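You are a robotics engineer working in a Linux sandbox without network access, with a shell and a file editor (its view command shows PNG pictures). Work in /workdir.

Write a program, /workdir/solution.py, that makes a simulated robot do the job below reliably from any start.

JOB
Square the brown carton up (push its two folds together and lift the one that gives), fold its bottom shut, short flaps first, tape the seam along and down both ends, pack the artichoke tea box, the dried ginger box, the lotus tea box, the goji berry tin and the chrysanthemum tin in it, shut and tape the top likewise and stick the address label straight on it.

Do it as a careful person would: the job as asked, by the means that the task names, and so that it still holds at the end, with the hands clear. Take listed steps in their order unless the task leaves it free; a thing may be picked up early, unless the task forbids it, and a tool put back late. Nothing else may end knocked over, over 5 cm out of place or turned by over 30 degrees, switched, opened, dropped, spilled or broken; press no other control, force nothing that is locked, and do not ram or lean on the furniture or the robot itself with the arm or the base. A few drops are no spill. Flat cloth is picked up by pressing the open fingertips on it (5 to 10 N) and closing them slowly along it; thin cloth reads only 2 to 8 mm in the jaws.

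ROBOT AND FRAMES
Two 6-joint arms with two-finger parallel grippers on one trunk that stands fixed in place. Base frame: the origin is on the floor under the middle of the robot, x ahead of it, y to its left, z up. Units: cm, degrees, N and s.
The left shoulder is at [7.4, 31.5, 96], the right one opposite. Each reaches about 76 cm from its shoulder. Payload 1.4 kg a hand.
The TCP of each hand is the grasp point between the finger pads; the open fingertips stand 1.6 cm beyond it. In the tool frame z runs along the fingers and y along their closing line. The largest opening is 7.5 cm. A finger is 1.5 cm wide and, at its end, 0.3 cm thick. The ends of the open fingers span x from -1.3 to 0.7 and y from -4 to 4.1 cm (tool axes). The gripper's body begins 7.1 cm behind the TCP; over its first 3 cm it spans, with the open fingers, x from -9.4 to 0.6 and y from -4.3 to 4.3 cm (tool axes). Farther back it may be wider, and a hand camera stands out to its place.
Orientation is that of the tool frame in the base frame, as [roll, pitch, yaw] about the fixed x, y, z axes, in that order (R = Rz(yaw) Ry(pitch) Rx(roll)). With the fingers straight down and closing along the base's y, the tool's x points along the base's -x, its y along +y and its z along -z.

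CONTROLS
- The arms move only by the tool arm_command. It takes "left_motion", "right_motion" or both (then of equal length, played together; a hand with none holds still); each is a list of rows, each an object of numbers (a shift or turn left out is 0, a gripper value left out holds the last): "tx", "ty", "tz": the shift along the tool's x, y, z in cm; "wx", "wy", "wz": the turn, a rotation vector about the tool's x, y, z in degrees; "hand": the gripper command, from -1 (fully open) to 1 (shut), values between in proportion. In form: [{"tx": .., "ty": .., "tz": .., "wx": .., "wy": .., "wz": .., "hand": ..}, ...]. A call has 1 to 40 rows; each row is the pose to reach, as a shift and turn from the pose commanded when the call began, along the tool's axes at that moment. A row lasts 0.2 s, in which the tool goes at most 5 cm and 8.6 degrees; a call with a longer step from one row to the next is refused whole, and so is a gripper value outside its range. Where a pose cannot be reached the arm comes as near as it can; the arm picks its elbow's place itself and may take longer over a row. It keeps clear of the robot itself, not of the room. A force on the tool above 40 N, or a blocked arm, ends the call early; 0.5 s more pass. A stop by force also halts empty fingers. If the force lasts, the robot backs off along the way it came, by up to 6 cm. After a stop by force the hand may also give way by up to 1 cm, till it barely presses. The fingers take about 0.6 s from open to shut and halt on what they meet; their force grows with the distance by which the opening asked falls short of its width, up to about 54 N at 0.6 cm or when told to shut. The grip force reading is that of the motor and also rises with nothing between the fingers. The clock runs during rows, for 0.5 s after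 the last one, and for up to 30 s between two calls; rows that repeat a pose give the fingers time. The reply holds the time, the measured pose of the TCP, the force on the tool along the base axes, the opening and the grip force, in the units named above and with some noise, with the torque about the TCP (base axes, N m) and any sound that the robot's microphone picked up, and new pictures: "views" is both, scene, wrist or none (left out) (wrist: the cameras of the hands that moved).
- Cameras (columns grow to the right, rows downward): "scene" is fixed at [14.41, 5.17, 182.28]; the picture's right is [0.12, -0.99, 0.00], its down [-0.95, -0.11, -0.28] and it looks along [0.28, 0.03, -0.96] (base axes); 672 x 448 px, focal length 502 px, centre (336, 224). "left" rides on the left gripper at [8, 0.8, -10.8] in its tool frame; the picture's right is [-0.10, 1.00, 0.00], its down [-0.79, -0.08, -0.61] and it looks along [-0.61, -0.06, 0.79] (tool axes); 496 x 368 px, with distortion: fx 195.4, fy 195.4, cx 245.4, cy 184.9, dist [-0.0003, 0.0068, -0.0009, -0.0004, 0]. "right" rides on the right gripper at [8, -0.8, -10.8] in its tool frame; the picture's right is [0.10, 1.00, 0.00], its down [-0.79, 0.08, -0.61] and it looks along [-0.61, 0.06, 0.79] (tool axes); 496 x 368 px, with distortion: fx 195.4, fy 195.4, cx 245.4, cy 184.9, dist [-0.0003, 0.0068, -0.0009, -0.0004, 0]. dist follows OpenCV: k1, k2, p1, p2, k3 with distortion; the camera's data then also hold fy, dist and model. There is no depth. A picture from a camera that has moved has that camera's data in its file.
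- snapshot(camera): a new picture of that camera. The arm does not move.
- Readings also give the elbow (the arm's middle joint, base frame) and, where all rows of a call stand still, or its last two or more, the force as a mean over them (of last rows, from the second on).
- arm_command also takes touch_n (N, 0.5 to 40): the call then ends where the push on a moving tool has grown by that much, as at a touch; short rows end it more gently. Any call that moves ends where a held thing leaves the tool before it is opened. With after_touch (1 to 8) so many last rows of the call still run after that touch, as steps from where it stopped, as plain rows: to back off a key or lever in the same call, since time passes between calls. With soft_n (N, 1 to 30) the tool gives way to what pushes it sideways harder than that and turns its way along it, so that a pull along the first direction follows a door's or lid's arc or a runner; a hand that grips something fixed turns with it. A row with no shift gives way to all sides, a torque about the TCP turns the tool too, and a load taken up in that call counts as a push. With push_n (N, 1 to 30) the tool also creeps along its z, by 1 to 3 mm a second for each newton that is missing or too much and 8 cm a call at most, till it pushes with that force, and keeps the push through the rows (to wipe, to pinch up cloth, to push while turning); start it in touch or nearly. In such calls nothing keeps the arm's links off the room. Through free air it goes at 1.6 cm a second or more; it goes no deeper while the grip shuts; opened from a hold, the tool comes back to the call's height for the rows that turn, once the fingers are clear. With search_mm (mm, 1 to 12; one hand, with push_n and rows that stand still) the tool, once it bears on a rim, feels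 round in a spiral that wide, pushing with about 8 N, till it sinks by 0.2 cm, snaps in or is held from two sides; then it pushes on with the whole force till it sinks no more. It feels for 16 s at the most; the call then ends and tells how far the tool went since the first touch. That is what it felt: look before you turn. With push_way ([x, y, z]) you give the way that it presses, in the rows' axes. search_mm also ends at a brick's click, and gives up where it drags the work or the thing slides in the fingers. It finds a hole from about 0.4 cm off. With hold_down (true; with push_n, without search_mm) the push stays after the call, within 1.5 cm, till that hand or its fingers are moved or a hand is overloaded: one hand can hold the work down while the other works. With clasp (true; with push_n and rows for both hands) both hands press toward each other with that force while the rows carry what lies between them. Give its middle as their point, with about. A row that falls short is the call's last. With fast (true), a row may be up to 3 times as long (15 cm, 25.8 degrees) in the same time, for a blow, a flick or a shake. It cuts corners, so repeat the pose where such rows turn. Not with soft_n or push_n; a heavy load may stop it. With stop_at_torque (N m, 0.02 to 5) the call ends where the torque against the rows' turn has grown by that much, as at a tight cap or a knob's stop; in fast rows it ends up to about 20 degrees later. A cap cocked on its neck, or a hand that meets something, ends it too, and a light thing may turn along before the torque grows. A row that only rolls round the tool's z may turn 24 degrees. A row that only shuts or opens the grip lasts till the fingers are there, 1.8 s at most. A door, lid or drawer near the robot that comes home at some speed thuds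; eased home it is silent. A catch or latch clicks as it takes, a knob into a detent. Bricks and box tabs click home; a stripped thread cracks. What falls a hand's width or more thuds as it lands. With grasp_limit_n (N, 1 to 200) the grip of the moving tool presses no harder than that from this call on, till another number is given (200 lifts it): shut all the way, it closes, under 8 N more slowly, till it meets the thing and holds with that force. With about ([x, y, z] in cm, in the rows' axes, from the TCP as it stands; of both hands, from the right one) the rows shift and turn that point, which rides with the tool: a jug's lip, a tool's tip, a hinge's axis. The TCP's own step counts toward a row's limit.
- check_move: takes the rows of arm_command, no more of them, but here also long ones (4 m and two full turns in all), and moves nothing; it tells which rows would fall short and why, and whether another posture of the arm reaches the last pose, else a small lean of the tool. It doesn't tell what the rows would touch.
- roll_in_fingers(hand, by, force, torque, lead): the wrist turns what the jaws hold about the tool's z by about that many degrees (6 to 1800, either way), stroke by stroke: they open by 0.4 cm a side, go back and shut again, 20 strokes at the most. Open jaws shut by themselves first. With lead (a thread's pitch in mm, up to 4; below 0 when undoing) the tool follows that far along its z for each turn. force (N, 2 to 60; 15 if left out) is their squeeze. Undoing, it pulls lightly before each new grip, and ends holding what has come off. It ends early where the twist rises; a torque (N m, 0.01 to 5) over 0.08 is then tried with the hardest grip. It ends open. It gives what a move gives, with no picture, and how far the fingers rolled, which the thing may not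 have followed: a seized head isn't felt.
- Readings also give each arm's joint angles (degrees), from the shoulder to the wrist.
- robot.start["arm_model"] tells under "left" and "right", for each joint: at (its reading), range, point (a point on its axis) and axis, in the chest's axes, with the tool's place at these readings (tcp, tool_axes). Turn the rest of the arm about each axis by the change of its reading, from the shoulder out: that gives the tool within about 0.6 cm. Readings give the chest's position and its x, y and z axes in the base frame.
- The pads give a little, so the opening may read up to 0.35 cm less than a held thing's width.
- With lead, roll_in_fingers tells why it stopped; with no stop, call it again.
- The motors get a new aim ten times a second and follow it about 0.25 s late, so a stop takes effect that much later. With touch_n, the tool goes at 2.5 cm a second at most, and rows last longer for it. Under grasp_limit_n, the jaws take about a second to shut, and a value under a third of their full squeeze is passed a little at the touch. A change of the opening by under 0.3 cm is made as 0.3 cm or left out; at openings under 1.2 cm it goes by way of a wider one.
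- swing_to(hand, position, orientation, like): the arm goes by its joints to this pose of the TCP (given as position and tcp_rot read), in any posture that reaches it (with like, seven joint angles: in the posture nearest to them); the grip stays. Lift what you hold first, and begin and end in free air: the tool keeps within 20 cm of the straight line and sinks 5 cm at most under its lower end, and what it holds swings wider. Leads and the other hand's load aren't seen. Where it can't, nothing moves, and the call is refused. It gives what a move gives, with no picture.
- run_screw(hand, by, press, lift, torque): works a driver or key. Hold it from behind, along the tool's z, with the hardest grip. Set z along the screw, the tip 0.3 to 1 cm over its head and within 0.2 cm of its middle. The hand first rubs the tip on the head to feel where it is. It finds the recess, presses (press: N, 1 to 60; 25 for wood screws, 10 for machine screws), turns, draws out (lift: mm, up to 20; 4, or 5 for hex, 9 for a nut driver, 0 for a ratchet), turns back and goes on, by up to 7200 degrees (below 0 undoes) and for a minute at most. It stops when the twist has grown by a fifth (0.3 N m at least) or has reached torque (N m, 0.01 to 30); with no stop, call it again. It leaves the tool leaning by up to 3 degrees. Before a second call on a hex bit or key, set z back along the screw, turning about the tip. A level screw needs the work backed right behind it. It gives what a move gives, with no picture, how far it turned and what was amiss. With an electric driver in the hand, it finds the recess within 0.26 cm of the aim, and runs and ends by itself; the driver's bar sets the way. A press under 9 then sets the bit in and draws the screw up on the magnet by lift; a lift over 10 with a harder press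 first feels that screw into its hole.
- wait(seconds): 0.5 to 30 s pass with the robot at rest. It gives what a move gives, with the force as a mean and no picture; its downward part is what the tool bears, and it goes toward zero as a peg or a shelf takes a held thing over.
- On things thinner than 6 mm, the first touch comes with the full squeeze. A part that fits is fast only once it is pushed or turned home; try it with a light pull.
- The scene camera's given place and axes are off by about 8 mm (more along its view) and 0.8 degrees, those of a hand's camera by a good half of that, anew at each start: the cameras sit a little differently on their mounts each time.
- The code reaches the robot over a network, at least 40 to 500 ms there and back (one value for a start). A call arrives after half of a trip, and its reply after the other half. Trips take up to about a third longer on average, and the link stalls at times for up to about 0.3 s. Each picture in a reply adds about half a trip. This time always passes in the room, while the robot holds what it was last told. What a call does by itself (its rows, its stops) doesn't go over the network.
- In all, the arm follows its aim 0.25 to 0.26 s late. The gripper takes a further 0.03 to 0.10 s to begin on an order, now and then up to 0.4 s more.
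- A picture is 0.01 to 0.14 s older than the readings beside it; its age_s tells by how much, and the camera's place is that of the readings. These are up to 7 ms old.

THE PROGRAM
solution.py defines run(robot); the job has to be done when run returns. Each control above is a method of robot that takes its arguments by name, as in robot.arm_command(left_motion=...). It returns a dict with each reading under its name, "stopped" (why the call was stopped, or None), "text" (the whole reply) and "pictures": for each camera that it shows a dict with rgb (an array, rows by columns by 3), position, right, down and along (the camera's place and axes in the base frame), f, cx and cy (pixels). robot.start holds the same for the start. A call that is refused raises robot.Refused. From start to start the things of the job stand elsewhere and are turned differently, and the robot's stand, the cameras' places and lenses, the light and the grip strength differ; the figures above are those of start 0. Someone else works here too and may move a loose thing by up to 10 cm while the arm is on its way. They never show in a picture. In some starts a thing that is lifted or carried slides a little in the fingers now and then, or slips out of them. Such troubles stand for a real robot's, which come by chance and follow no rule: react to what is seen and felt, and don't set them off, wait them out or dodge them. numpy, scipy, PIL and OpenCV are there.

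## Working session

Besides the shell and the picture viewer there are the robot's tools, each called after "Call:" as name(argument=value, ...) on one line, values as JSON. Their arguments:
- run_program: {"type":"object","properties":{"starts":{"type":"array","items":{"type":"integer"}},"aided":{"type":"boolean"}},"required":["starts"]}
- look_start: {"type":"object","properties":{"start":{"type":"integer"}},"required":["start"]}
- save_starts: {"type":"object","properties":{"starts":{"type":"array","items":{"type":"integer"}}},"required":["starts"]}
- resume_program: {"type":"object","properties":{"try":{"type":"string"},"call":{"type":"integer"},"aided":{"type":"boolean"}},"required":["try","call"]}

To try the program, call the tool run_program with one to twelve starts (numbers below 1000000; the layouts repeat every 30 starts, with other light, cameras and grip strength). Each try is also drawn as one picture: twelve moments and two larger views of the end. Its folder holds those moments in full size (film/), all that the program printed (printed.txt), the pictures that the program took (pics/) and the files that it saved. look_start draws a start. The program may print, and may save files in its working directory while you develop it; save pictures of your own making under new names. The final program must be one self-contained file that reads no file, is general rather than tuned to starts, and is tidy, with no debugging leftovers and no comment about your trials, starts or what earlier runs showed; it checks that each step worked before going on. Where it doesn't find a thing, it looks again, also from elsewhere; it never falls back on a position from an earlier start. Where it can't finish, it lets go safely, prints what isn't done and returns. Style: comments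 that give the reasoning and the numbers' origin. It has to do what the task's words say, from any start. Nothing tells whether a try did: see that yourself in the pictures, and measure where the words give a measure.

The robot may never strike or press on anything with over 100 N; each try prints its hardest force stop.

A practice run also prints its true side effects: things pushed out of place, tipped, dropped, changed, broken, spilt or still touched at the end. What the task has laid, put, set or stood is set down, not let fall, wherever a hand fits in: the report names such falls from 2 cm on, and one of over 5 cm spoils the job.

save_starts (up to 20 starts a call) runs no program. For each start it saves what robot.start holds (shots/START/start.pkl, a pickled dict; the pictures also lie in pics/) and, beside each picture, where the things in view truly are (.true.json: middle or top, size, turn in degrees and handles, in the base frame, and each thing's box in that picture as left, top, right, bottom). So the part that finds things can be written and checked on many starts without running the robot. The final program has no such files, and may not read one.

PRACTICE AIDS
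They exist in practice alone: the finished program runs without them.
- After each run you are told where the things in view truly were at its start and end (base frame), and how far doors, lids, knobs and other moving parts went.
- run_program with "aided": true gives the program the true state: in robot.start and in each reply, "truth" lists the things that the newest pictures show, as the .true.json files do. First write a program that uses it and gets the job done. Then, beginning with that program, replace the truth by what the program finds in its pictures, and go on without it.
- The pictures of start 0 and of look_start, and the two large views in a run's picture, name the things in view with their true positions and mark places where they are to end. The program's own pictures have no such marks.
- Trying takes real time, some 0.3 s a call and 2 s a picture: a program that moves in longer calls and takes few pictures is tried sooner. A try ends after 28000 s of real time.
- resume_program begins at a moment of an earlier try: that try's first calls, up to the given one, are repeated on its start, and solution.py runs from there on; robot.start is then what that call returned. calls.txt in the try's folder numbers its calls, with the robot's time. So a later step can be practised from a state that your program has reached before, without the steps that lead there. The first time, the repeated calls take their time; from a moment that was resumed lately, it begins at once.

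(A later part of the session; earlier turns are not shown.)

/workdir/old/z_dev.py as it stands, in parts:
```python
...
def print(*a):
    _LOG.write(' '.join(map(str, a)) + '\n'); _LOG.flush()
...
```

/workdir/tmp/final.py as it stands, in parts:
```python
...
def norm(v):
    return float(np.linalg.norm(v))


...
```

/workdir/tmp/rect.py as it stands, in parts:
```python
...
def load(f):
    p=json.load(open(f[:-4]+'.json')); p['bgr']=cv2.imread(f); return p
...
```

```bash
cd /workdir; md5sum solution.py old/final_076.py; cat tmp/audit.py | cut -c1-220; python3 tmp/audit.py 076; ls runs/076_start840; head -c 600 runs/076_start840/calls.txt
```

```text
666b362b069bde11235f9011e1712a20  solution.py
666b362b069bde11235f9011e1712a20  old/final_076.py
"""audit.py RUN -> tmp/au0.png, tmp/au1.png: bottom tape (right end, left end), packed, top tape (right, left), end"""
import sys,glob,json,cv2,numpy as np
def cam(f):
    c=json.load(open(f[:-4]+'.json')); return c.get('camera',c)
def crop(f,p,cm,size=190,flip=False):
    c=cam(f); d=np.array(p)-c['position']; z=d@c['along']; u=c['cx']+c['f']*(d@c['right'])/z; v=c['cy']+c['f']*(d@c['down'])/z
    s=size/(cm*c['f']/z)*(-1 if flip else 1)
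    return cv2.warpAffine(cv2.imread(f),np.array([[s,0,size/2-s*u],[0,s,size/2-s*v]]),(size,size),flags=cv2.INTER_CUBIC)
rows=[]
for d in sorted(glob.glob('/workdir/runs/%s_*'%sys.argv[1])):
    F=[f for f in sorted(glob.glob(d+'/pics/*.png')) if not f.split('/')[-1].startswith('000_')]
    T=[F[i:i+3] for i in range(len(F)-2) if [f.split('_')[-1] for f in F[i:i+3]]==['scene.png','left.png','right.png']]
    def rest(f):
        p=np.array(cam(f)['position']); return np.linalg.norm([p[0]-R[0],abs(p[1])-R[1],p[2]-R[2]])<4
    R=[p for p in (np.array(cam(t[1])['position']) for t in T) if p[1]>30][0]
    pairs=[(a,b) for a,b in zip(T,T[1:]) if F.index(b[0])-F.index(a[0])==3 and rest(a[1]) and not rest(a[2]) and rest(b[2]) and not rest(b[1]) and cam(b[1])['position'][2]<112 and a[0]>F[12]]
    two=[i for i in range(len(F)-2) if [f.split('_')[-1] for f in F[i:i+3]]==['scene.png','left.png','scene.png']]
    def orange(f):
        h=cv2.cvtColor(crop(f,(44,0,86),24),cv2.COLOR_BGR2HSV); return ((h[...,1]>165)&(h[...,0]>8)&(h[...,0]<24)&(h[...,2]>110)).mean()
    pairs=[p for p in pairs if max(orange(p[0][0]),orange(p[1][0]),orange(p[0][2]),orange(p[1][1]))>0.04]
    mid=F[len(F)*55//100]; bot=[p for p in pairs if p[0][0]<mid]; top=[p for p in pairs if p[0][0]>=mid]
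    tiles=[]
    packed=[i for i in two if np.linalg.norm(np.array(cam(F[i+1])['position'])[:2]-(43,0))<22 and cam(F[i+1])['position'][2]>98 and (not top or F[i]<top[0][0][0])]
    for P,z in ((bot,89),(top,82)):
        if P: tiles+=[crop(P[-1][0][2],(40,-8,z),30,flip=True),crop(P[-1][1][1],(49,9,z),30,flip=True)]
        else: tiles+=[np.zeros((190,190,3),np.uint8)]*2
        if z==89 and packed:
            C=[crop(f,(43,0,80),32) for f in F[packed[-1]:packed[-1]+12] if f.endswith('scene.png')]
            def bright(c):
                h=cv2.cvtColor(c[45:145,45:145],cv2.COLOR_BGR2HSV); return ((h[...,1]>70)&(h[...,2]>40)&((h[...,0]>24)&(h[...,0]<90)|(h[...,0]>150))).sum()
            tiles.append((255*(max(C,key=bright)/255.)**.6).astype(np.uint8))
        elif z==89: tiles.append(np.zeros((190,190,3),np.uint8))
    tiles.append(crop(T[-1][0],(43,0,84),36)); tiles.append(cv2.resize(cv2.imread(sorted(glob.glob(d+'/film/*.png'))[-1]),(285,190),interpolation=cv2.INTER_AREA))
    if len(bot)>1 or len(top)>1: print(d,[[p[0][0].split('/')[-1][:3],p[1][0].split('/')[-1][:3]] for p in bot+top])
    r=np.hstack(tiles); cv2.putText(r,'%s (%d,%d)'%(d.split('start')[-1],len(bot),len(top)),(3,16),0,.55,(0,255,255),2); rows.append(r)
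for k in range(0,len(rows),6): cv2.imwrite('/workdir/tmp/au%d.png'%(k//6),np.vstack(rows[k:k+6]))
/workdir/runs/076_start847 [['194', '198'], ['426', '430'], ['478', '482']]
calls.txt
film
film.png
pics
printed.txt
solution.py
1 2.4 s arm_command
2 2.5 s snapshot
3 2.8 s snapshot
4 3.0 s snapshot
5 5.8 s arm_command
6 6.0 s snapshot
7 6.2 s snapshot
8 6.4 s snapshot
9 12.6 s arm_command
10 12.7 s snapshot
11 12.9 s snapshot
12 13.2 s snapshot
13 16.1 s arm_command
14 19.9 s arm_command
15 21.1 s arm_command
16 21.3 s snapshot
17 21.5 s snapshot
18 21.7 s snapshot
19 24.4 s arm_command
20 24.5 s snapshot
21 24.7 s snapshot
22 24.9 s snapshot
23 28.7 s arm_command
24 30.0 s arm_command
25 31.0 s arm_command
26 32.7 s arm_command
27 34.3 s arm_command
28 35.6 s arm_command
29 36.8 s arm_command
30 39.5 s arm_command
31
```

```bash
cd /workdir && md5sum solution.py old/final_076.py && ls -la tmp/au0.png tmp/au1.png && cat tmp/audit.py && ls
```

```text
666b362b069bde11235f9011e1712a20  solution.py
666b362b069bde11235f9011e1712a20  old/final_076.py
-rw-r--r-- 1 agent agent 2554766 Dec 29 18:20 tmp/au0.png
-rw-r--r-- 1 agent agent 2523744 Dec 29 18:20 tmp/au1.png
"""audit.py RUN -> tmp/au0.png, tmp/au1.png: bottom tape (right end, left end), packed, top tape (right, left), end"""
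import sys,glob,json,cv2,numpy as np
def cam(f):
    c=json.load(open(f[:-4]+'.json')); return c.get('camera',c)
def crop(f,p,cm,size=190,flip=False):
    c=cam(f); d=np.array(p)-c['position']; z=d@c['along']; u=c['cx']+c['f']*(d@c['right'])/z; v=c['cy']+c['f']*(d@c['down'])/z
    s=size/(cm*c['f']/z)*(-1 if flip else 1)
    return cv2.warpAffine(cv2.imread(f),np.array([[s,0,size/2-s*u],[0,s,size/2-s*v]]),(size,size),flags=cv2.INTER_CUBIC)
rows=[]
for d in sorted(glob.glob('/workdir/runs/%s_*'%sys.argv[1])):
    F=[f for f in sorted(glob.glob(d+'/pics/*.png')) if not f.split('/')[-1].startswith('000_')]
    T=[F[i:i+3] for i in range(len(F)-2) if [f.split('_')[-1] for f in F[i:i+3]]==['scene.png','left.png','right.png']]
    def rest(f):
        p=np.array(cam(f)['position']); return np.linalg.norm([p[0]-R[0],abs(p[1])-R[1],p[2]-R[2]])<4
    R=[p for p in (np.array(cam(t[1])['position']) for t in T) if p[1]>30][0]
    pairs=[(a,b) for a,b in zip(T,T[1:]) if F.index(b[0])-F.index(a[0])==3 and rest(a[1]) and not rest(a[2]) and rest(b[2]) and not rest(b[1]) and cam(b[1])['position'][2]<112 and a[0]>F[12]]
    two=[i for i in range(len(F)-2) if [f.split('_')[-1] for f in F[i:i+3]]==['scene.png','left.png','scene.png']]
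    def orange(f):
        h=cv2.cvtColor(crop(f,(44,0,86),24),cv2.COLOR_BGR2HSV); return ((h[...,1]>165)&(h[...,0]>8)&(h[...,0]<24)&(h[...,2]>110)).mean()
    pairs=[p for p in pairs if max(orange(p[0][0]),orange(p[1][0]),orange(p[0][2]),orange(p[1][1]))>0.04]
    mid=F[len(F)*55//100]; bot=[p for p in pairs if p[0][0]<mid]; top=[p for p in pairs if p[0][0]>=mid]
    tiles=[]
    packed=[i for i in two if np.linalg.norm(np.array(cam(F[i+1])['position'])[:2]-(43,0))<22 and cam(F[i+1])['position'][2]>98 and (not top or F[i]<top[0][0][0])]
    for P,z in ((bot,89),(top,82)):
        if P: tiles+=[crop(P[-1][0][2],(40,-8,z),30,flip=True),crop(P[-1][1][1],(49,9,z),30,flip=True)]
        else: tiles+=[np.zeros((190,190,3),np.uint8)]*2
        if z==89 and packed:
            C=[crop(f,(43,0,80),32) for f in F[packed[-1]:packed[-1]+12] if f.endswith('scene.png')]
            def bright(c):
                h=cv2.cvtColor(c[45:145,45:145],cv2.COLOR_BGR2HSV); return ((h[...,1]>70)&(h[...,2]>40)&((h[...,0]>24)&(h[...,0]<90)|(h[...,0]>150))).sum()
            tiles.append((255*(max(C,key=bright)/255.)**.6).astype(np.uint8))
        elif z==89: tiles.append(np.zeros((190,190,3),np.uint8))
    tiles.append(crop(T[-1][0],(43,0,84),36)); tiles.append(cv2.resize(cv2.imread(sorted(glob.glob(d+'/film/*.png'))[-1]),(285,190),interpolation=cv2.INTER_AREA))
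    if len(bot)>1 or len(top)>1: print(d,[[p[0][0].split('/')[-1][:3],p[1][0].split('/')[-1][:3]] for p in bot+top])
    r=np.hstack(tiles); cv2.putText(r,'%s (%d,%d)'%(d.split('start')[-1],len(bot),len(top)),(3,16),0,.55,(0,255,255),2); rows.append(r)
for k in range(0,len(rows),6): cv2.imwrite('/workdir/tmp/au%d.png'%(k//6),np.vstack(rows[k:k+6]))
__pycache__
ex.sh
exp
fin.sh
fk.sh
lg.sh
mk.sh
old
pics
runs
shots
solution.py
src
start0
tmp
tr.sh
```

View /workdir/tmp/au0.png

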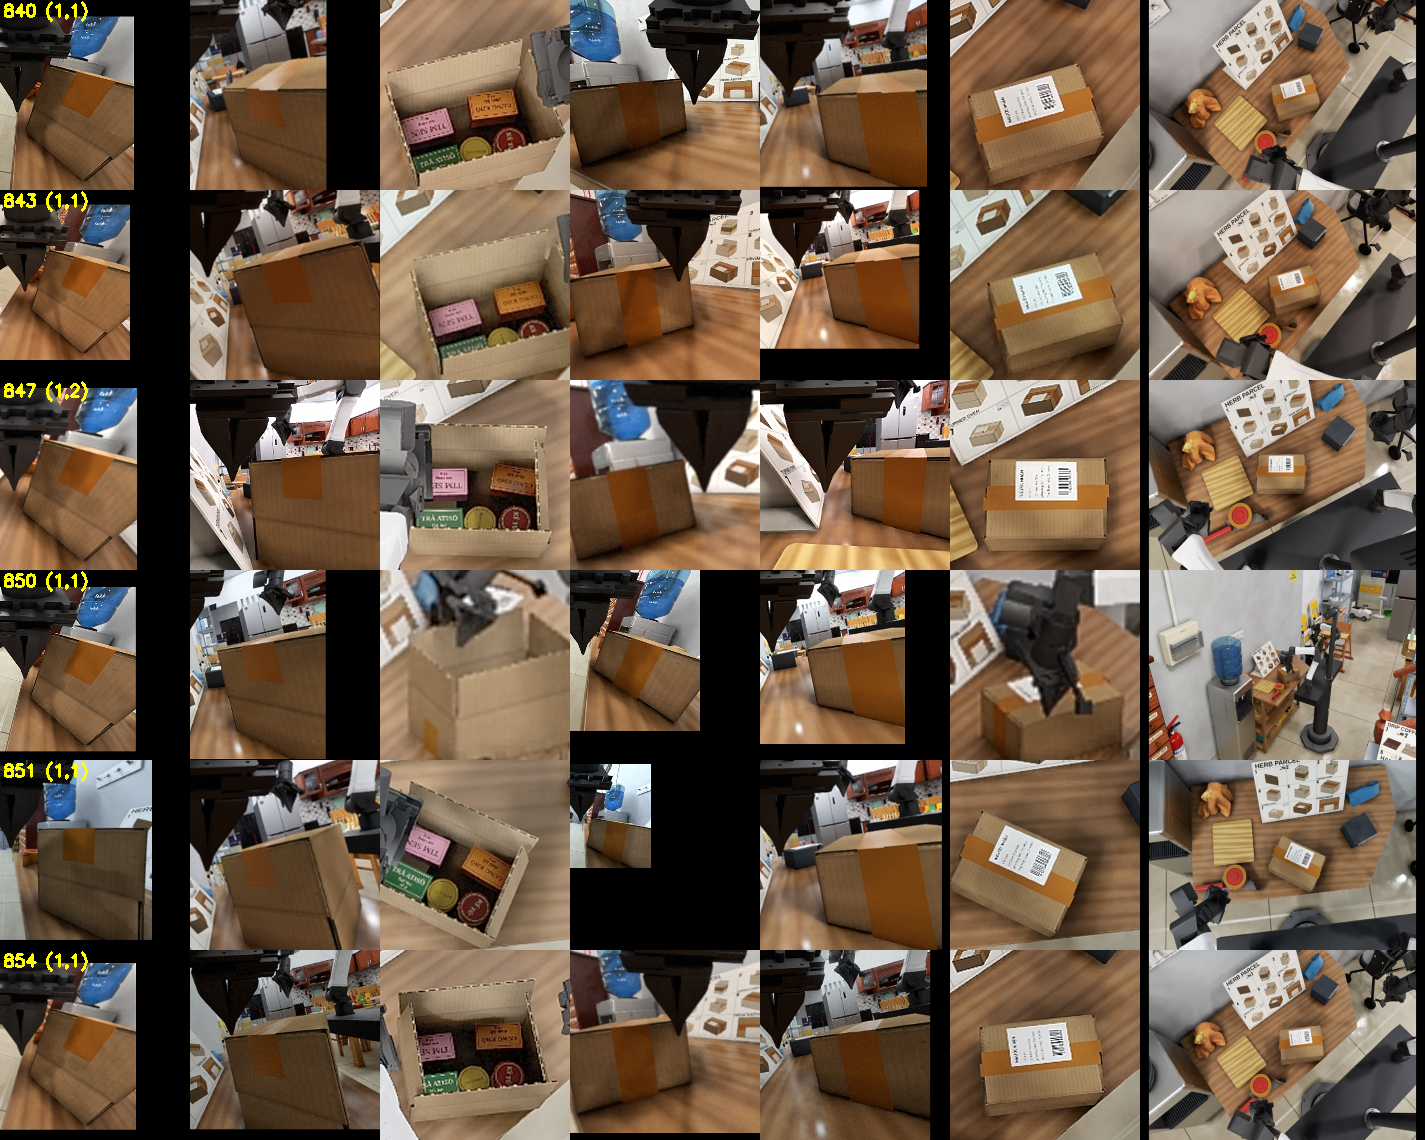

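View /workdir/tmp/au1.png

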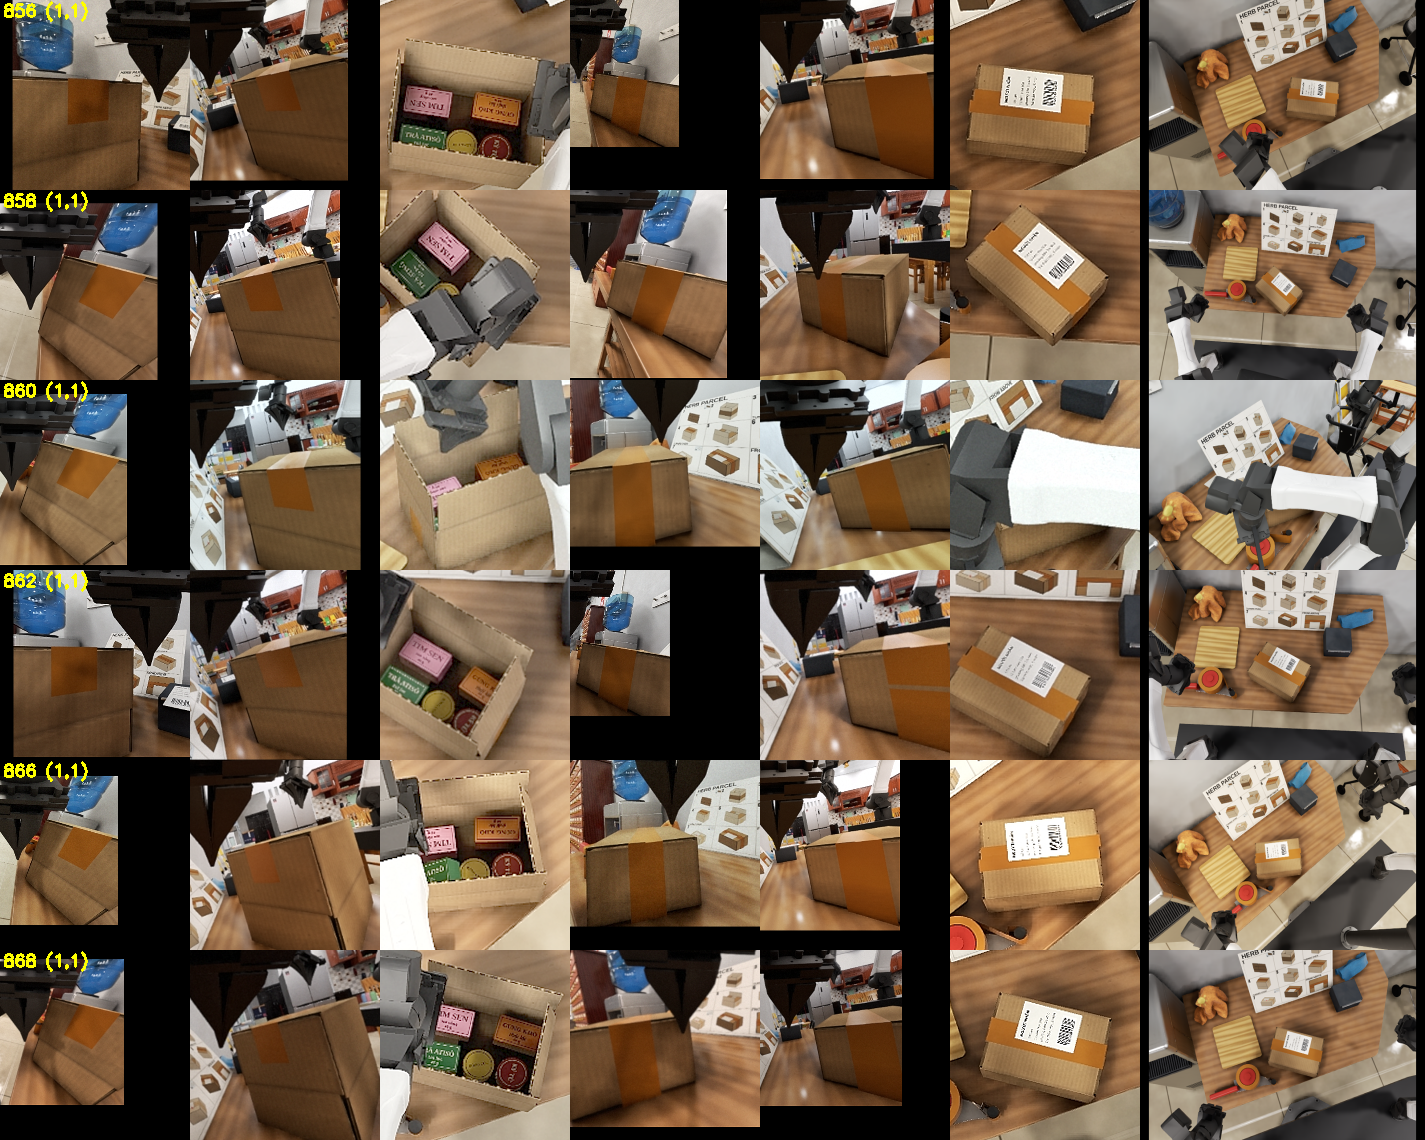

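```bash
cd /workdir && ls runs | grep '^076' && for s in 850 860 858; do d=$(ls -d runs/076_*start$s); ls $d; ls $d/film; done; d=$(ls -d runs/076_*start847); cat $d/printed.txt; head -5 $d/calls.txt; sed -n 420,435p $d/calls.txt; ls $d/pics | grep png | awk -F_ '$1>=380 && $1<=490' | tr '\n' ' '
```

```text
076_start840
076_start843
076_start847
076_start850
076_start851
076_start854
076_start856
076_start858
076_start860
076_start862
076_start866
076_start868
calls.txt
film
film.png
pics
printed.txt
solution.py
00_0s.png
01_97s.png
02_305s.png
03_421s.png
04_553s.png
05_610s.png
06_702s.png
07_786s.png
08_859s.png
09_880s.png
10_905s.png
11_958s.png
calls.txt
film
film.png
pics
printed.txt
solution.py
00_0s.png
01_114s.png
02_270s.png
03_360s.png
04_463s.png
05_518s.png
06_576s.png
07_646s.png
08_725s.png
09_742s.png
10_791s.png
11_800s.png
calls.txt
film
film.png
pics
printed.txt
solution.py
00_0s.png
01_116s.png
02_328s.png
03_449s.png
04_548s.png
05_593s.png
06_677s.png
07_748s.png
08_821s.png
09_844s.png
10_902s.png
11_907s.png
The carton is packed, taped and labelled.
1 3.3 s arm_command
2 3.5 s snapshot
3 3.8 s snapshot
4 4.0 s snapshot
5 6.9 s arm_command
420 690.6 s arm_command
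421 699.5 s arm_command
422 702.2 s arm_command
423 706.4 s arm_command
424 706.6 s snapshot
425 706.9 s snapshot
426 710.0 s arm_command
427 710.1 s snapshot
428 710.4 s snapshot
429 712.3 s arm_command
430 713.6 s arm_command
431 715.2 s arm_command
432 715.4 s snapshot
433 715.7 s snapshot
434 720.3 s arm_command
435 720.5 s snapshot
380_left.png 381_right.png 389_scene.png 390_left.png 391_right.png 393_scene.png 394_left.png 396_scene.png 397_left.png 401_scene.png 402_left.png 404_scene.png 405_left.png 406_right.png 410_scene.png 411_left.png 412_right.png 418_scene.png 419_left.png 422_scene.png 423_left.png 424_right.png 426_scene.png 427_left.png 428_right.png 430_scene.png 431_left.png 432_right.png 434_scene.png 435_left.png 436_right.png 440_scene.png 441_left.png 442_right.png 447_scene.png 448_left.png 450_scene.png 451_left.png 455_scene.png 456_left.png 458_scene.png 459_left.png 460_right.png 475_scene.png 476_left.png 478_scene.png 479_left.png 480_right.png 482_scene.png 483_left.png 484_right.png 487_scene.png 488_right.png 490_scene.png 
```

```bash
cd /workdir && for d in runs/076_*; do echo "$d $(wc -l < $d/calls.txt) $(tail -1 $d/calls.txt) | $(cat $d/printed.txt | tr '\n' ' ')"; done; grep -n "^def \|^class \|^    def " solution.py | wc -l; wc solution.py
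```

```text
runs/076_start840 477 477 803.8 s arm_command | The carton is packed, taped and labelled. 
runs/076_start843 468 468 895.9 s arm_command | The carton is packed, taped and labelled. 
runs/076_start847 493 493 849.9 s arm_command | The carton is packed, taped and labelled. 
runs/076_start850 497 497 957.6 s arm_command | The carton is packed, taped and labelled. 
runs/076_start851 461 461 894.6 s arm_command | The carton is packed, taped and labelled. 
runs/076_start854 465 465 830.7 s arm_command | The carton is packed, taped and labelled. 
runs/076_start856 436 436 720.3 s arm_command | The carton is packed, taped and labelled. 
runs/076_start858 493 493 907.1 s arm_command | The carton is packed, taped and labelled. 
runs/076_start860 475 475 799.9 s arm_command | The carton is packed, taped and labelled. 
runs/076_start862 443 443 848.3 s arm_command | The carton is packed, taped and labelled. 
runs/076_start866 471 471 829.0 s arm_command | The carton is packed, taped and labelled. 
runs/076_start868 449 449 837.7 s arm_command | The carton is packed, taped and labelled. 
262
  2498  17534 138268 solution.py
```

```bash
cd /workdir && python3 - <<'E'
import cv2,numpy as np,glob
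d='runs/076_start847/pics/'
names=['410_scene','418_scene','422_scene','426_scene','428_right','431_left','434_scene','440_scene','447_scene','458_scene','475_scene','478_scene','480_right','483_left','487_scene','490_scene']
T=[]
for n in names:
    im=cv2.resize(cv2.imread(d+n+'.png'),(400,280),interpolation=cv2.INTER_AREA); cv2.putText(im,n,(4,18),0,.6,(0,255,255),2); T.append(im)
cv2.imwrite('tmp/c847.png',np.vstack([np.hstack(T[i:i+4]) for i in range(0,16,4)]))
E
grep -n "def tape_seam\|def seal\|def tape\|def check_tape\|def strip\|def shoved\|def back_to_site\|def run\|def job" solution.py
```

```text
2210:    def tape(self):
2240:    def shoved(self):
2248:    def back_to_site(self):
2292:    def run_gun(self, stations, raised=0):
2317:    def check_tape(self):
2488:def run(robot):
```

View /workdir/tmp/c847.png

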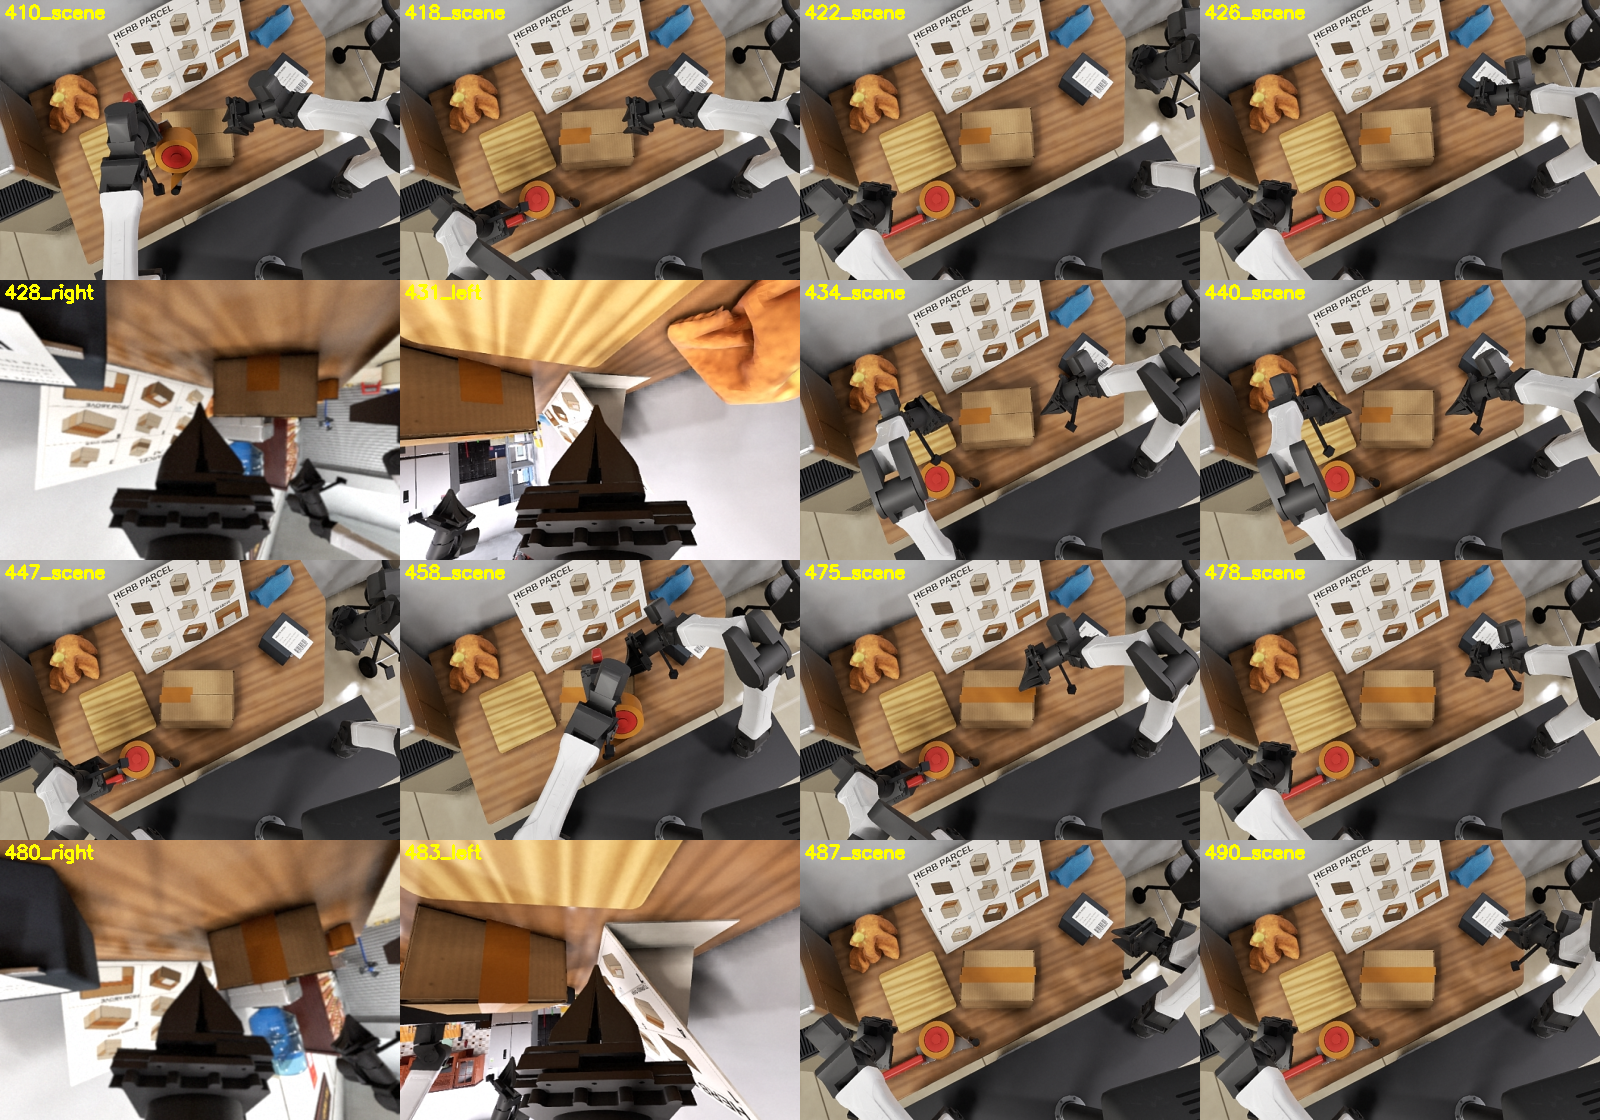

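View /workdir/runs/076_start850/film.png

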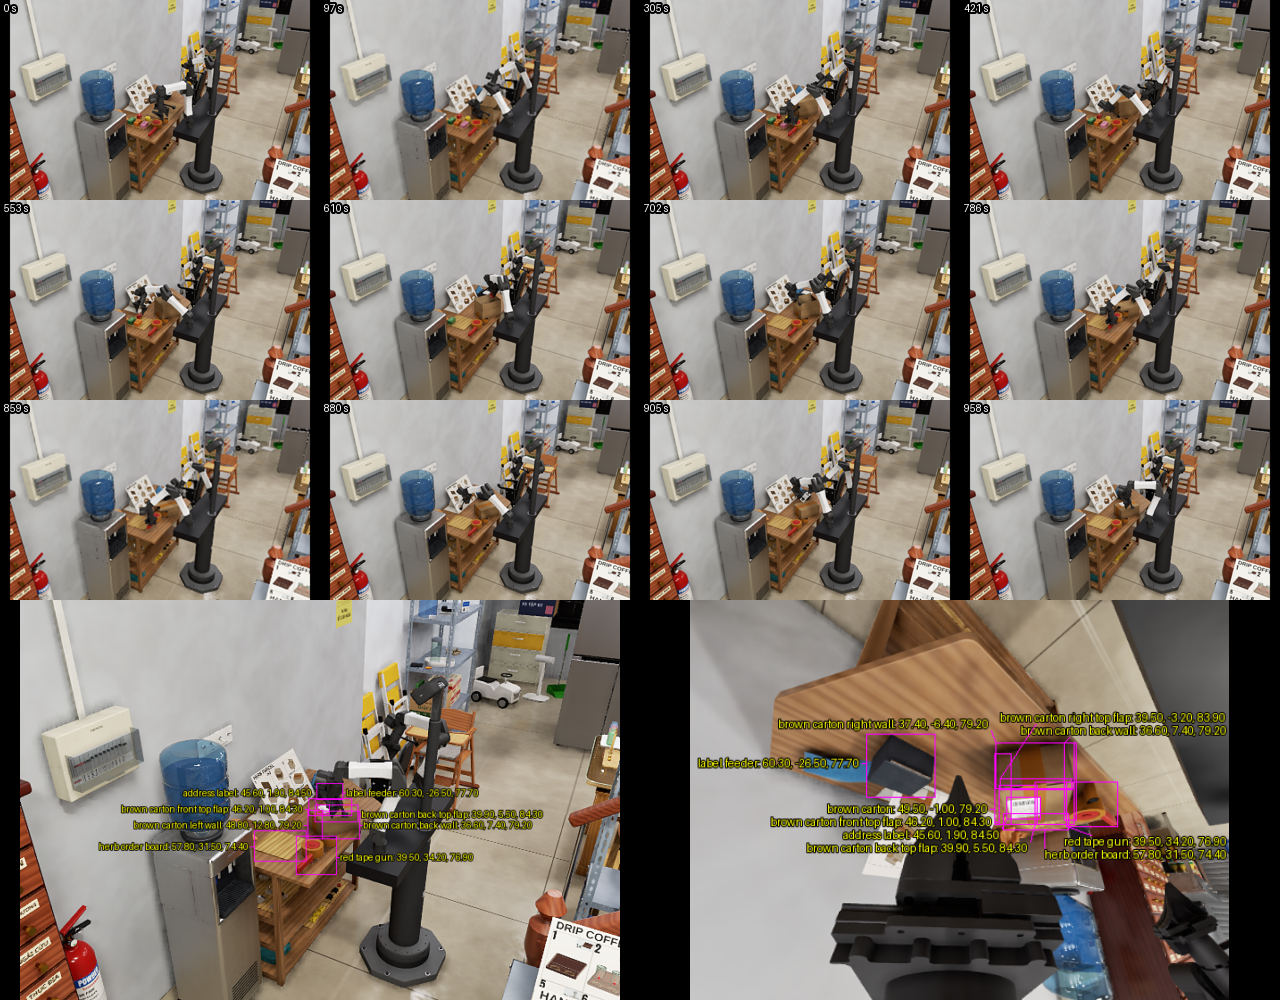

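View /workdir/runs/076_start860/film.png

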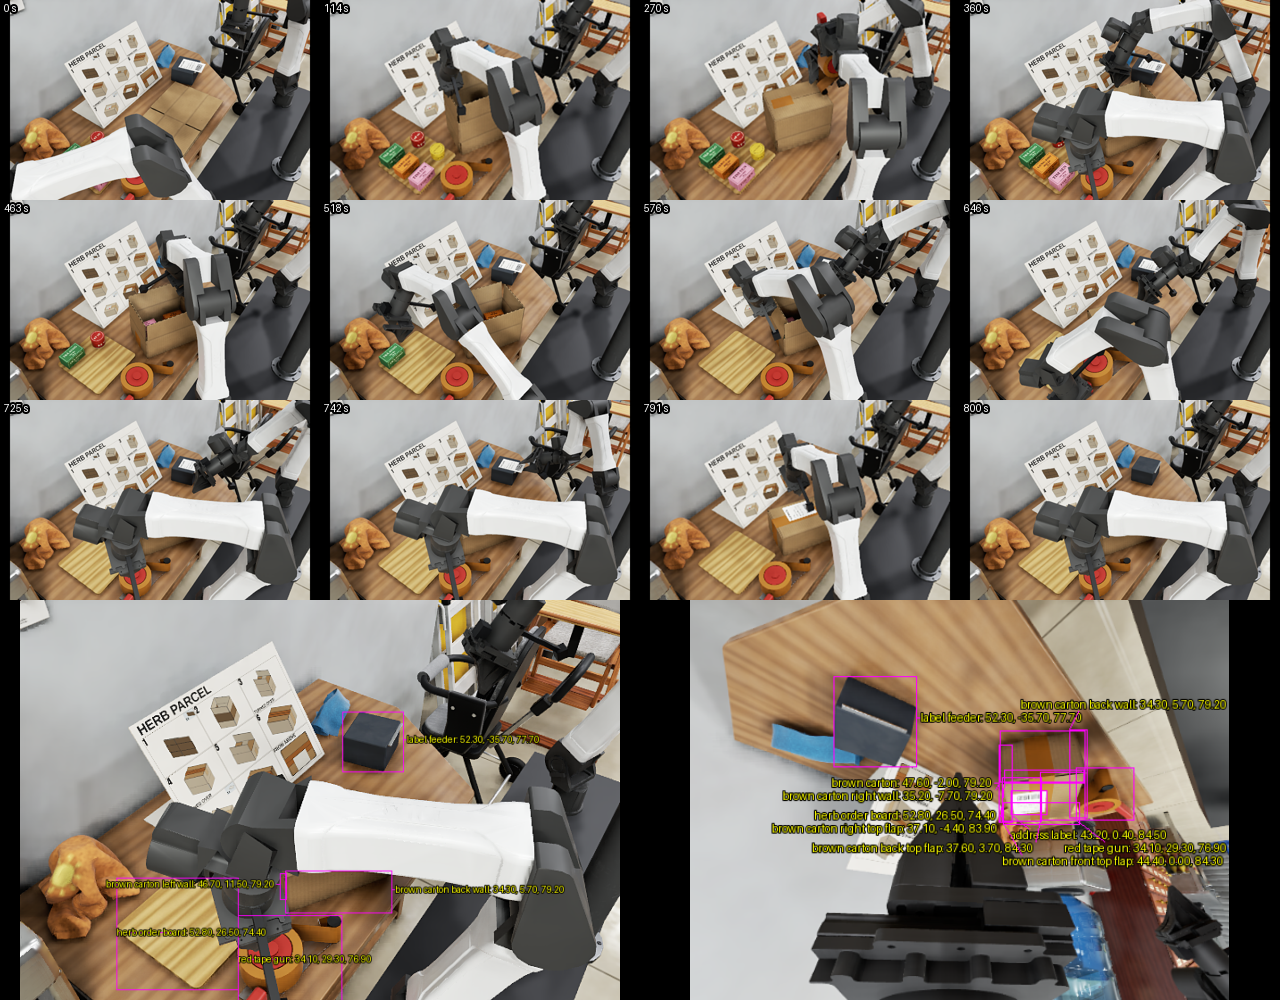

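```bash
cd /workdir && sed -n 2205,2350p solution.py; sed -n 2440,2498p solution.py
```

```text
    def bring_gun(self, opening=None, **goals):
        was = self.world.places['tape gun']
        self.approach(opening, **goals)
        self.check_gun(was)

    def tape(self):
        """A short piece holds the flaps, so that the right hand can get out of the way of the whole strip."""
        if not self.flaps_held and not self.taped:
            self.fold_shut()
        if self.flaps_held or not self.check_tape():
            if not self.flaps_held:
                if self.shoved():
                    self.back_to_site()
                self.press_seam()
            self.take_gun()
            if self.flaps_held:
                self.tack()
            self.lay_strip()
            self.put_back('tape gun')
            if not self.check_tape():
                self.bad_strips += 1
                raise Trouble('the tape does not cover the seam and both ends')
        self.bad_strips = 0

    def check_flaps(self):
        """The long flaps come up together, and the pictures may show it of only one."""
        self.taped = min(self.flap('near'), self.flap('far')) > 72
        self.carton.set_flaps(90, *OUT)
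        if not self.taped:
            raise Trouble('the tape does not hold the flaps')

    def too_low(self):
        """By how much the roller is lower than the joints tell; for when it bears on the top."""
        return np.clip(self.roller()[2] - TOP, -1, 2)

    def shoved(self):
        """Whether the carton is far from its chosen place, or where the left wrist meets its stop: the gun's weight takes 6 degrees of its way."""
        chain, hands = self.arms.chain['left'], [gun_over(*station[:4]) @ GUN_GRIP for station in TAPE_RIGHT + TAPE_LEFT]
        here, there = (chain.margin(chain.solve([self.carton.copy(place=place).rim @ hand for hand in hands])).min()
                       for place in (self.carton.place, self.site))
        far, round_ = self.carton.place.gap(self.site)
        return here < min(6, there - 3) or far > 5 or round_ > 18

    def back_to_site(self):
        """Clasp the ends 3 cm under the rim and carry it there, barely off the table."""
        arms, up = self.arms, (self.carton.rim.p[2] - TABLE - 3) * Z
        clasps = [Pose(up, turn(tilt * Y)) for tilt in (30, 15, 45, 0)]
        eases = self.ease([(s, hand_balls(0), [[place @ clasp @ clasping(s, off=2.5) for place in (self.carton.place, self.site)] for clasp in clasps])
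                           for s in SIDES])
        clasp = clasps[int(np.argmax(np.minimum(eases, 2)))]
        self.approach(SHUT, **{s: self.carton.place @ clasp @ clasping(s, off=2.5) for s in SIDES})
        start, end = self.carton.place @ clasp, self.site @ clasp
        arms.try_move(**{s: [start @ clasping(s, off=0.5), start @ clasping(s, 2), start @ clasping(s, 10.5)] for s in SIDES}, speed=4, rest=2)
        arms.try_move(**{s: [point @ clasping(s, 10.5) for point in (start + 1.4 * Z, end + 1.4 * Z, end)] for s in SIDES}, speed=4, spin=12)
        self.carton.place = self.site
        arms.move(**{s: [end @ clasping(s), end @ clasping(s, off=2.5), end @ clasping(s, off=3) + 6 * Z] for s in SIDES}, speed=(5, 5, 10))
        self.see()

    def press_seam(self):
        """Under too little tape the flaps gape, and stay as they are put. Tape takes only if both lie flat."""
        self.arms.travel(SHUT, left=self.carton.rim @ holding_long(6), right=REST['right'])
        dab = ((2.8, 0), (0, 0), (0, 11), (0, 11), (0, 0), (2.8, 0))
        self.arms.move(left=[self.carton.rim @ holding_long(up, force, x) for x in (-1.3, 1.3) for up, force in dab], speed=6)

    def tack(self):
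        """The 7 cm that hold the flaps give two or three rips."""
        arms = self.arms
        if 'right' in arms.adrift:
            raise Trouble('the right hand has let the flaps go')
        self.bring_gun(left=self.gun_aloft(2, 15))
        for step in SIDESTEPS:
            gun, rips = functools.partial(self.with_gun, x=0.5 + step), arms.rips  # the push bends the arm toward the robot
            arms.try_move(left=[gun(2, TOP + 3, 15), gun(2, TOP + 0.2, 15), gun(2, TOP + 0.5, 15, 0, 5)], speed=(8, 4, 4), rest=2)
            top = TOP + self.too_low()
            arms.try_move(left=[gun(9, top, 18, 1, 5), gun(9.4, top + 1, 18), gun(9.4, top + 13, 20), self.gun_aloft(6, 25)],
                          speed=(4, 4, 8, 14))  # the tape tears on the blade once 12 cm hang free
            self.check_held('tape gun')
            if arms.rips > rips + 1 or 'right' in arms.adrift:
                break
            arms.move(left=self.gun_aloft(2, 15))
        arms.move(right=[self.carton.rim @ pressing('far') + up * Z for up in (0, 5)], speed=5)
        self.flaps_held = False
        self.see(scan=['near', 'far'])
        self.check_flaps()
        if self.shoved():
            raise Trouble('the carton has been shoved to where the tape gun cannot follow')

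    def run_gun(self, stations, raised=0):
        poses = [self.with_gun(y, z + raised, lean, onward, down, x) for x, y, z, lean, onward, down, _ in stations]
        last = [self.gun_aloft(6, 25)] * (stations is TAPE_LEFT)
        return self.arms.try_move(left=poses + last, speed=[station[-1] for station in stations] + [16] * len(last), one_call=not last)

    def brace(self, before, stretch):
        way = [bracing(before), bracing(before, 1.5)] if before else []
        way += [bracing(stretch, 1.2), bracing(stretch, -0.3), bracing(stretch, 0, 10)]
        self.arms.move(right=[self.carton.rim @ pose for pose in way], speed=7)

    def lay_strip(self):
        """The first two stretches are one call each and end with the roller on the top, which then bears the gun (see aloft)."""
        arms, before, raised = self.arms, None, 0
        self.bring_gun(dict(right=0), left=self.gun_aloft(-3, 12), right=self.carton.rim @ bracing('right', 3))
        for stretch, stations in dict(right=TAPE_RIGHT, top=TAPE_TOP, left=TAPE_LEFT).items():
            self.brace(before, stretch)
            done, before = self.run_gun(stations, raised), stretch
            self.check_held('tape gun')
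            _, y, z = self.roller()
            if not done or z < TOP - 1.8 or y < stations[-1][1] - 1.2 and stretch != 'left':  # it may catch on a corner
                arms.try_move(left=[arms.pose('left') + 12 * Z, self.gun_aloft(0, 20, 6)], speed=10)  # tears the tape off
                raise Trouble('the roller has left its way')
            raised = self.too_low()
        arms.move(right=[self.carton.rim @ bracing('left', up) for up in (0, 3)], speed=8)

    def check_tape(self):
        """In turn each hand looks at its end wall; the scene camera sees the top past one or the other."""
        top, tails = np.array([(x, y, CARD / 2) for x in (-0.8, 0.8) for y in range(-10, 11, 2)]), []
        seam = np.full(len(top), np.nan)
        for side in ('right', 'left'):
            wall, rim = OUT[side] * (LONG / 2 + CARD), self.carton.rim
            self.approach(SHUT, ['near', 'far'], **{**REST, side: self.viewpoint(side, rim @ (wall - 2 * Z), rim.R @ OUT[side])})
            self.check_flaps()
            rim = self.carton.rim
            aside, tail = rim.R @ (4.8 * X), wall + [(x, 0, -z) for x in (-0.6, 0.6) for z in (1, 2, 3)]
            seam = np.fmax(seam, self.eyes.tint(rim @ top, aside, Z))
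            tails.append(self.eyes.tint(rim @ tail, aside, rim.R @ OUT[side]))
        return all((tint < 0.1).mean() < 0.15 for tint in (seam, *tails))  # tape gives 0.3, and half of that where it glares

    # ------------------------------------------------------------ packing

    def pack_next(self):
        """The nearest first, as the hand reaches over its place for the others."""
        shoulder, self.taped = self.arms.chain['left'].points[0], False
        name = min((name for name in GOODS if name not in self.packed), key=lambda name: norm(self.world.places[name].p - shoulder))
        if not self.in_carton(name):
            self.put_in(name, SLOTS['box' if GOODS[name] is BOX else 'tin'][sum(GOODS[other] is GOODS[name] for other in self.packed)])
        self.packed.append(name)
        if len(self.packed) == len(GOODS):  # from here on they are hidden
            self.world.places = {name: place for name, place in self.world.places.items() if name not in GOODS}

    def way_to(self, name, pitch):
        """Across a box or a tin, from the easiest side. Far out the hand comes a little askew, which
        the box follows as the fingers shut, and leans toward it. Farther still, it is drawn nearer first."""
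        place, size, chain = self.world.places[name], GOODS[name], self.arms.chain['left']
        yaws = np.add.outer((0, 180), (-20, -10, 0, 10, 20)).ravel() if size is BOX else range(0, 360, 15)
        ways = np.array([(yaw, lean) for yaw in yaws for lean in range(-20, 21, 5)])
        upright = Pose(R=tool(0, pitch)) @ Pose(PAD * (pitch == 0) * X)
        steps = [upright @ Pose(-7 * Z) + 3 * Z, upright + 4.5 * Z, upright]  # the camera looks along the fingers
        arms, name = self.arms, 'address label'
        arms.travel(left=REST['left'])
        grip = self.label_grip = self.reach_for(name, 'right', 3.5, self.way_to_label)
        label = self.world.places[name]
        arms.grip('right', 0)
        arms.try_move(right=[label @ (grip + shift) for shift in ((-0.5, 0, 1.5), (-2, 0, 5), (-4, 0, 9))], speed=5)
        self.hold(name, 'right', tilted(grip, 102), np.vstack([beads((-4, y, 0), (4.5, y, 0), 2, 3) for y in (-2, 2)]))  # it droops by 12 degrees
        self.eyes.doubt(name, (0.5, 0.5, 0.5, 8, 0, 3))
        self.eyes.take('scene', 'right')
        bare = self.eyes.shows('dark', label @ np.array([(x, y, 0) for x in (1, 3, 5) for y in (-2.5, 0, 2.5)]), Z)
        if (bare > 0.5).sum() < 3 <= (bare < 0.5).sum():
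            self.release(name, label)
            raise Trouble('the label is still on the feeder')

    def stick_label(self):
        """The label clings to the lower finger, so the left hand holds it down while that one draws out."""
        arms, name = self.arms, 'address label'
        if name not in self.world.holder:
            self.take_label()
        grip = self.label_grip
        self.approach(dict(left=0), left=self.carton.rim @ smoothing(9, 0, 7), right=self.carton.rim @ labelling(grip, 10))
        rim = self.carton.rim
        arms.try_move(right=[rim @ labelling(grip, up) for up in (4, 2, 1, 0)], speed=5)
        arms.try_move(left=[rim @ smoothing(3, 0, 3), rim @ smoothing(3, 0), rim @ smoothing(3, 0, 0, 6)], speed=6, rest=2)
        arms.try_move(right=rim @ labelling(grip, 0.5), opening=dict(right=1.2), rest=2)
        arms.try_move(right=[rim @ Pose(shift) @ labelling(grip, 0.5) for shift in ((0, -3, 0.2), (0, -6, 1.5), (0, -8, 6))], speed=4)
        self.release(name, rim @ LABEL_PLACE)
        arms.try_move(left=[rim @ smoothing(3, 0), rim @ smoothing(3, 0, 4)], speed=8)

    def smooth_label(self):
        """By dabs: a rubbing fingertip would drag the carton along."""
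        arms, name = self.arms, 'address label'
        rim = self.carton.rim
        arms.travel(SHUT, left=rim @ smoothing(3, 0, 5), right=REST['right'])
        arms.move(left=[rim @ smoothing(*dab, up, force) for dab in DABS for up, force in ((1.2, 0), (0, 6), (0, 6), (1.2, 0))], speed=8)
        arms.move(left=rim @ smoothing(0, 0, 8))
        for left in (REST['left'], self.viewpoint('left', rim @ LABEL_PLACE.p, Z)):  # a resting arm may hide it from the scene camera
            self.approach(left=left, right=REST['right'])
            self.world.places[name] = self.carton.rim @ LABEL_PLACE
            found = self.eyes.look_at(name, *CAMERAS, within=5)
            if found:
                break
        arms.travel(**REST)
        off, crooked = (self.carton.rim @ LABEL_PLACE).gap(self.world.places[name])
        if not found or off > 3 or crooked > 8:
            raise Trouble('the label does not lie straight on the carton')


def run(robot):
    job = Job(robot)
    steps = job.steps()
    for done, (_, step) in enumerate(steps):
        try:
            job.attempt(step)
        except MISHAPS as trouble:
            job.give_up()
            print('Stopped, as %s. Not done: %s.' % (trouble, ', '.join(dict.fromkeys(name for name, _ in steps[done:]))))
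            return
    print('The carton is packed, taped and labelled.')
```

```bash
cd /workdir && python3 - <<'E'
import cv2,numpy as np,glob,json
# all hand pictures while packing, for the three tries whose scene view is blocked
for s in (850,858,860):
    F=sorted(glob.glob('runs/076_start%d/pics/*.png'%s))
    out=[]
    for f in F:
        if f.endswith('scene.png'): continue
        c=json.load(open(f[:-4]+'.json')); c=c.get('camera',c)
        p=np.array(c['position']); a=np.array(c['along'])
        if a[2]<-0.3:
            t=(78-p[2])/a[2]; h=p+t*a
        n=int(f.split('/')[-1][:3])
        im=cv2.imread(f); H=cv2.cvtColor(im,cv2.COLOR_BGR2HSV)
        g=((H[...,0]>55)&(H[...,0]<85)&(H[...,1]>90)&(H[...,2]>30)).sum()
        if g>150 and np.linalg.norm(p[:2]-(43,0))<24 and n>300: out.append((n,f))
    out=out[-8:]
    T=[]
    for n,f in out:
        im=cv2.resize(cv2.imread(f),(372,276),interpolation=cv2.INTER_AREA); im=(255*(im/255.)**.7).astype(np.uint8); cv2.putText(im,'%d %s'%(s,f.split('/')[-1]),(4,18),0,.55,(0,255,255),2); T.append(im)
    T=T[-4:]
    while len(T)<4: T.append(np.zeros((276,372,3),np.uint8))
    cv2.imwrite('tmp/pk%d.png'%s,np.hstack(T)); print(s,[n for n,_ in out])
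cv2.imwrite('tmp/pk.png',np.vstack([cv2.imread('tmp/pk%d.png'%s) for s in (850,858,860)]))
E
```

```text
850 [306, 327, 378, 385]
858 [371, 378, 412]
860 [309, 312, 341, 344, 351, 358]
```

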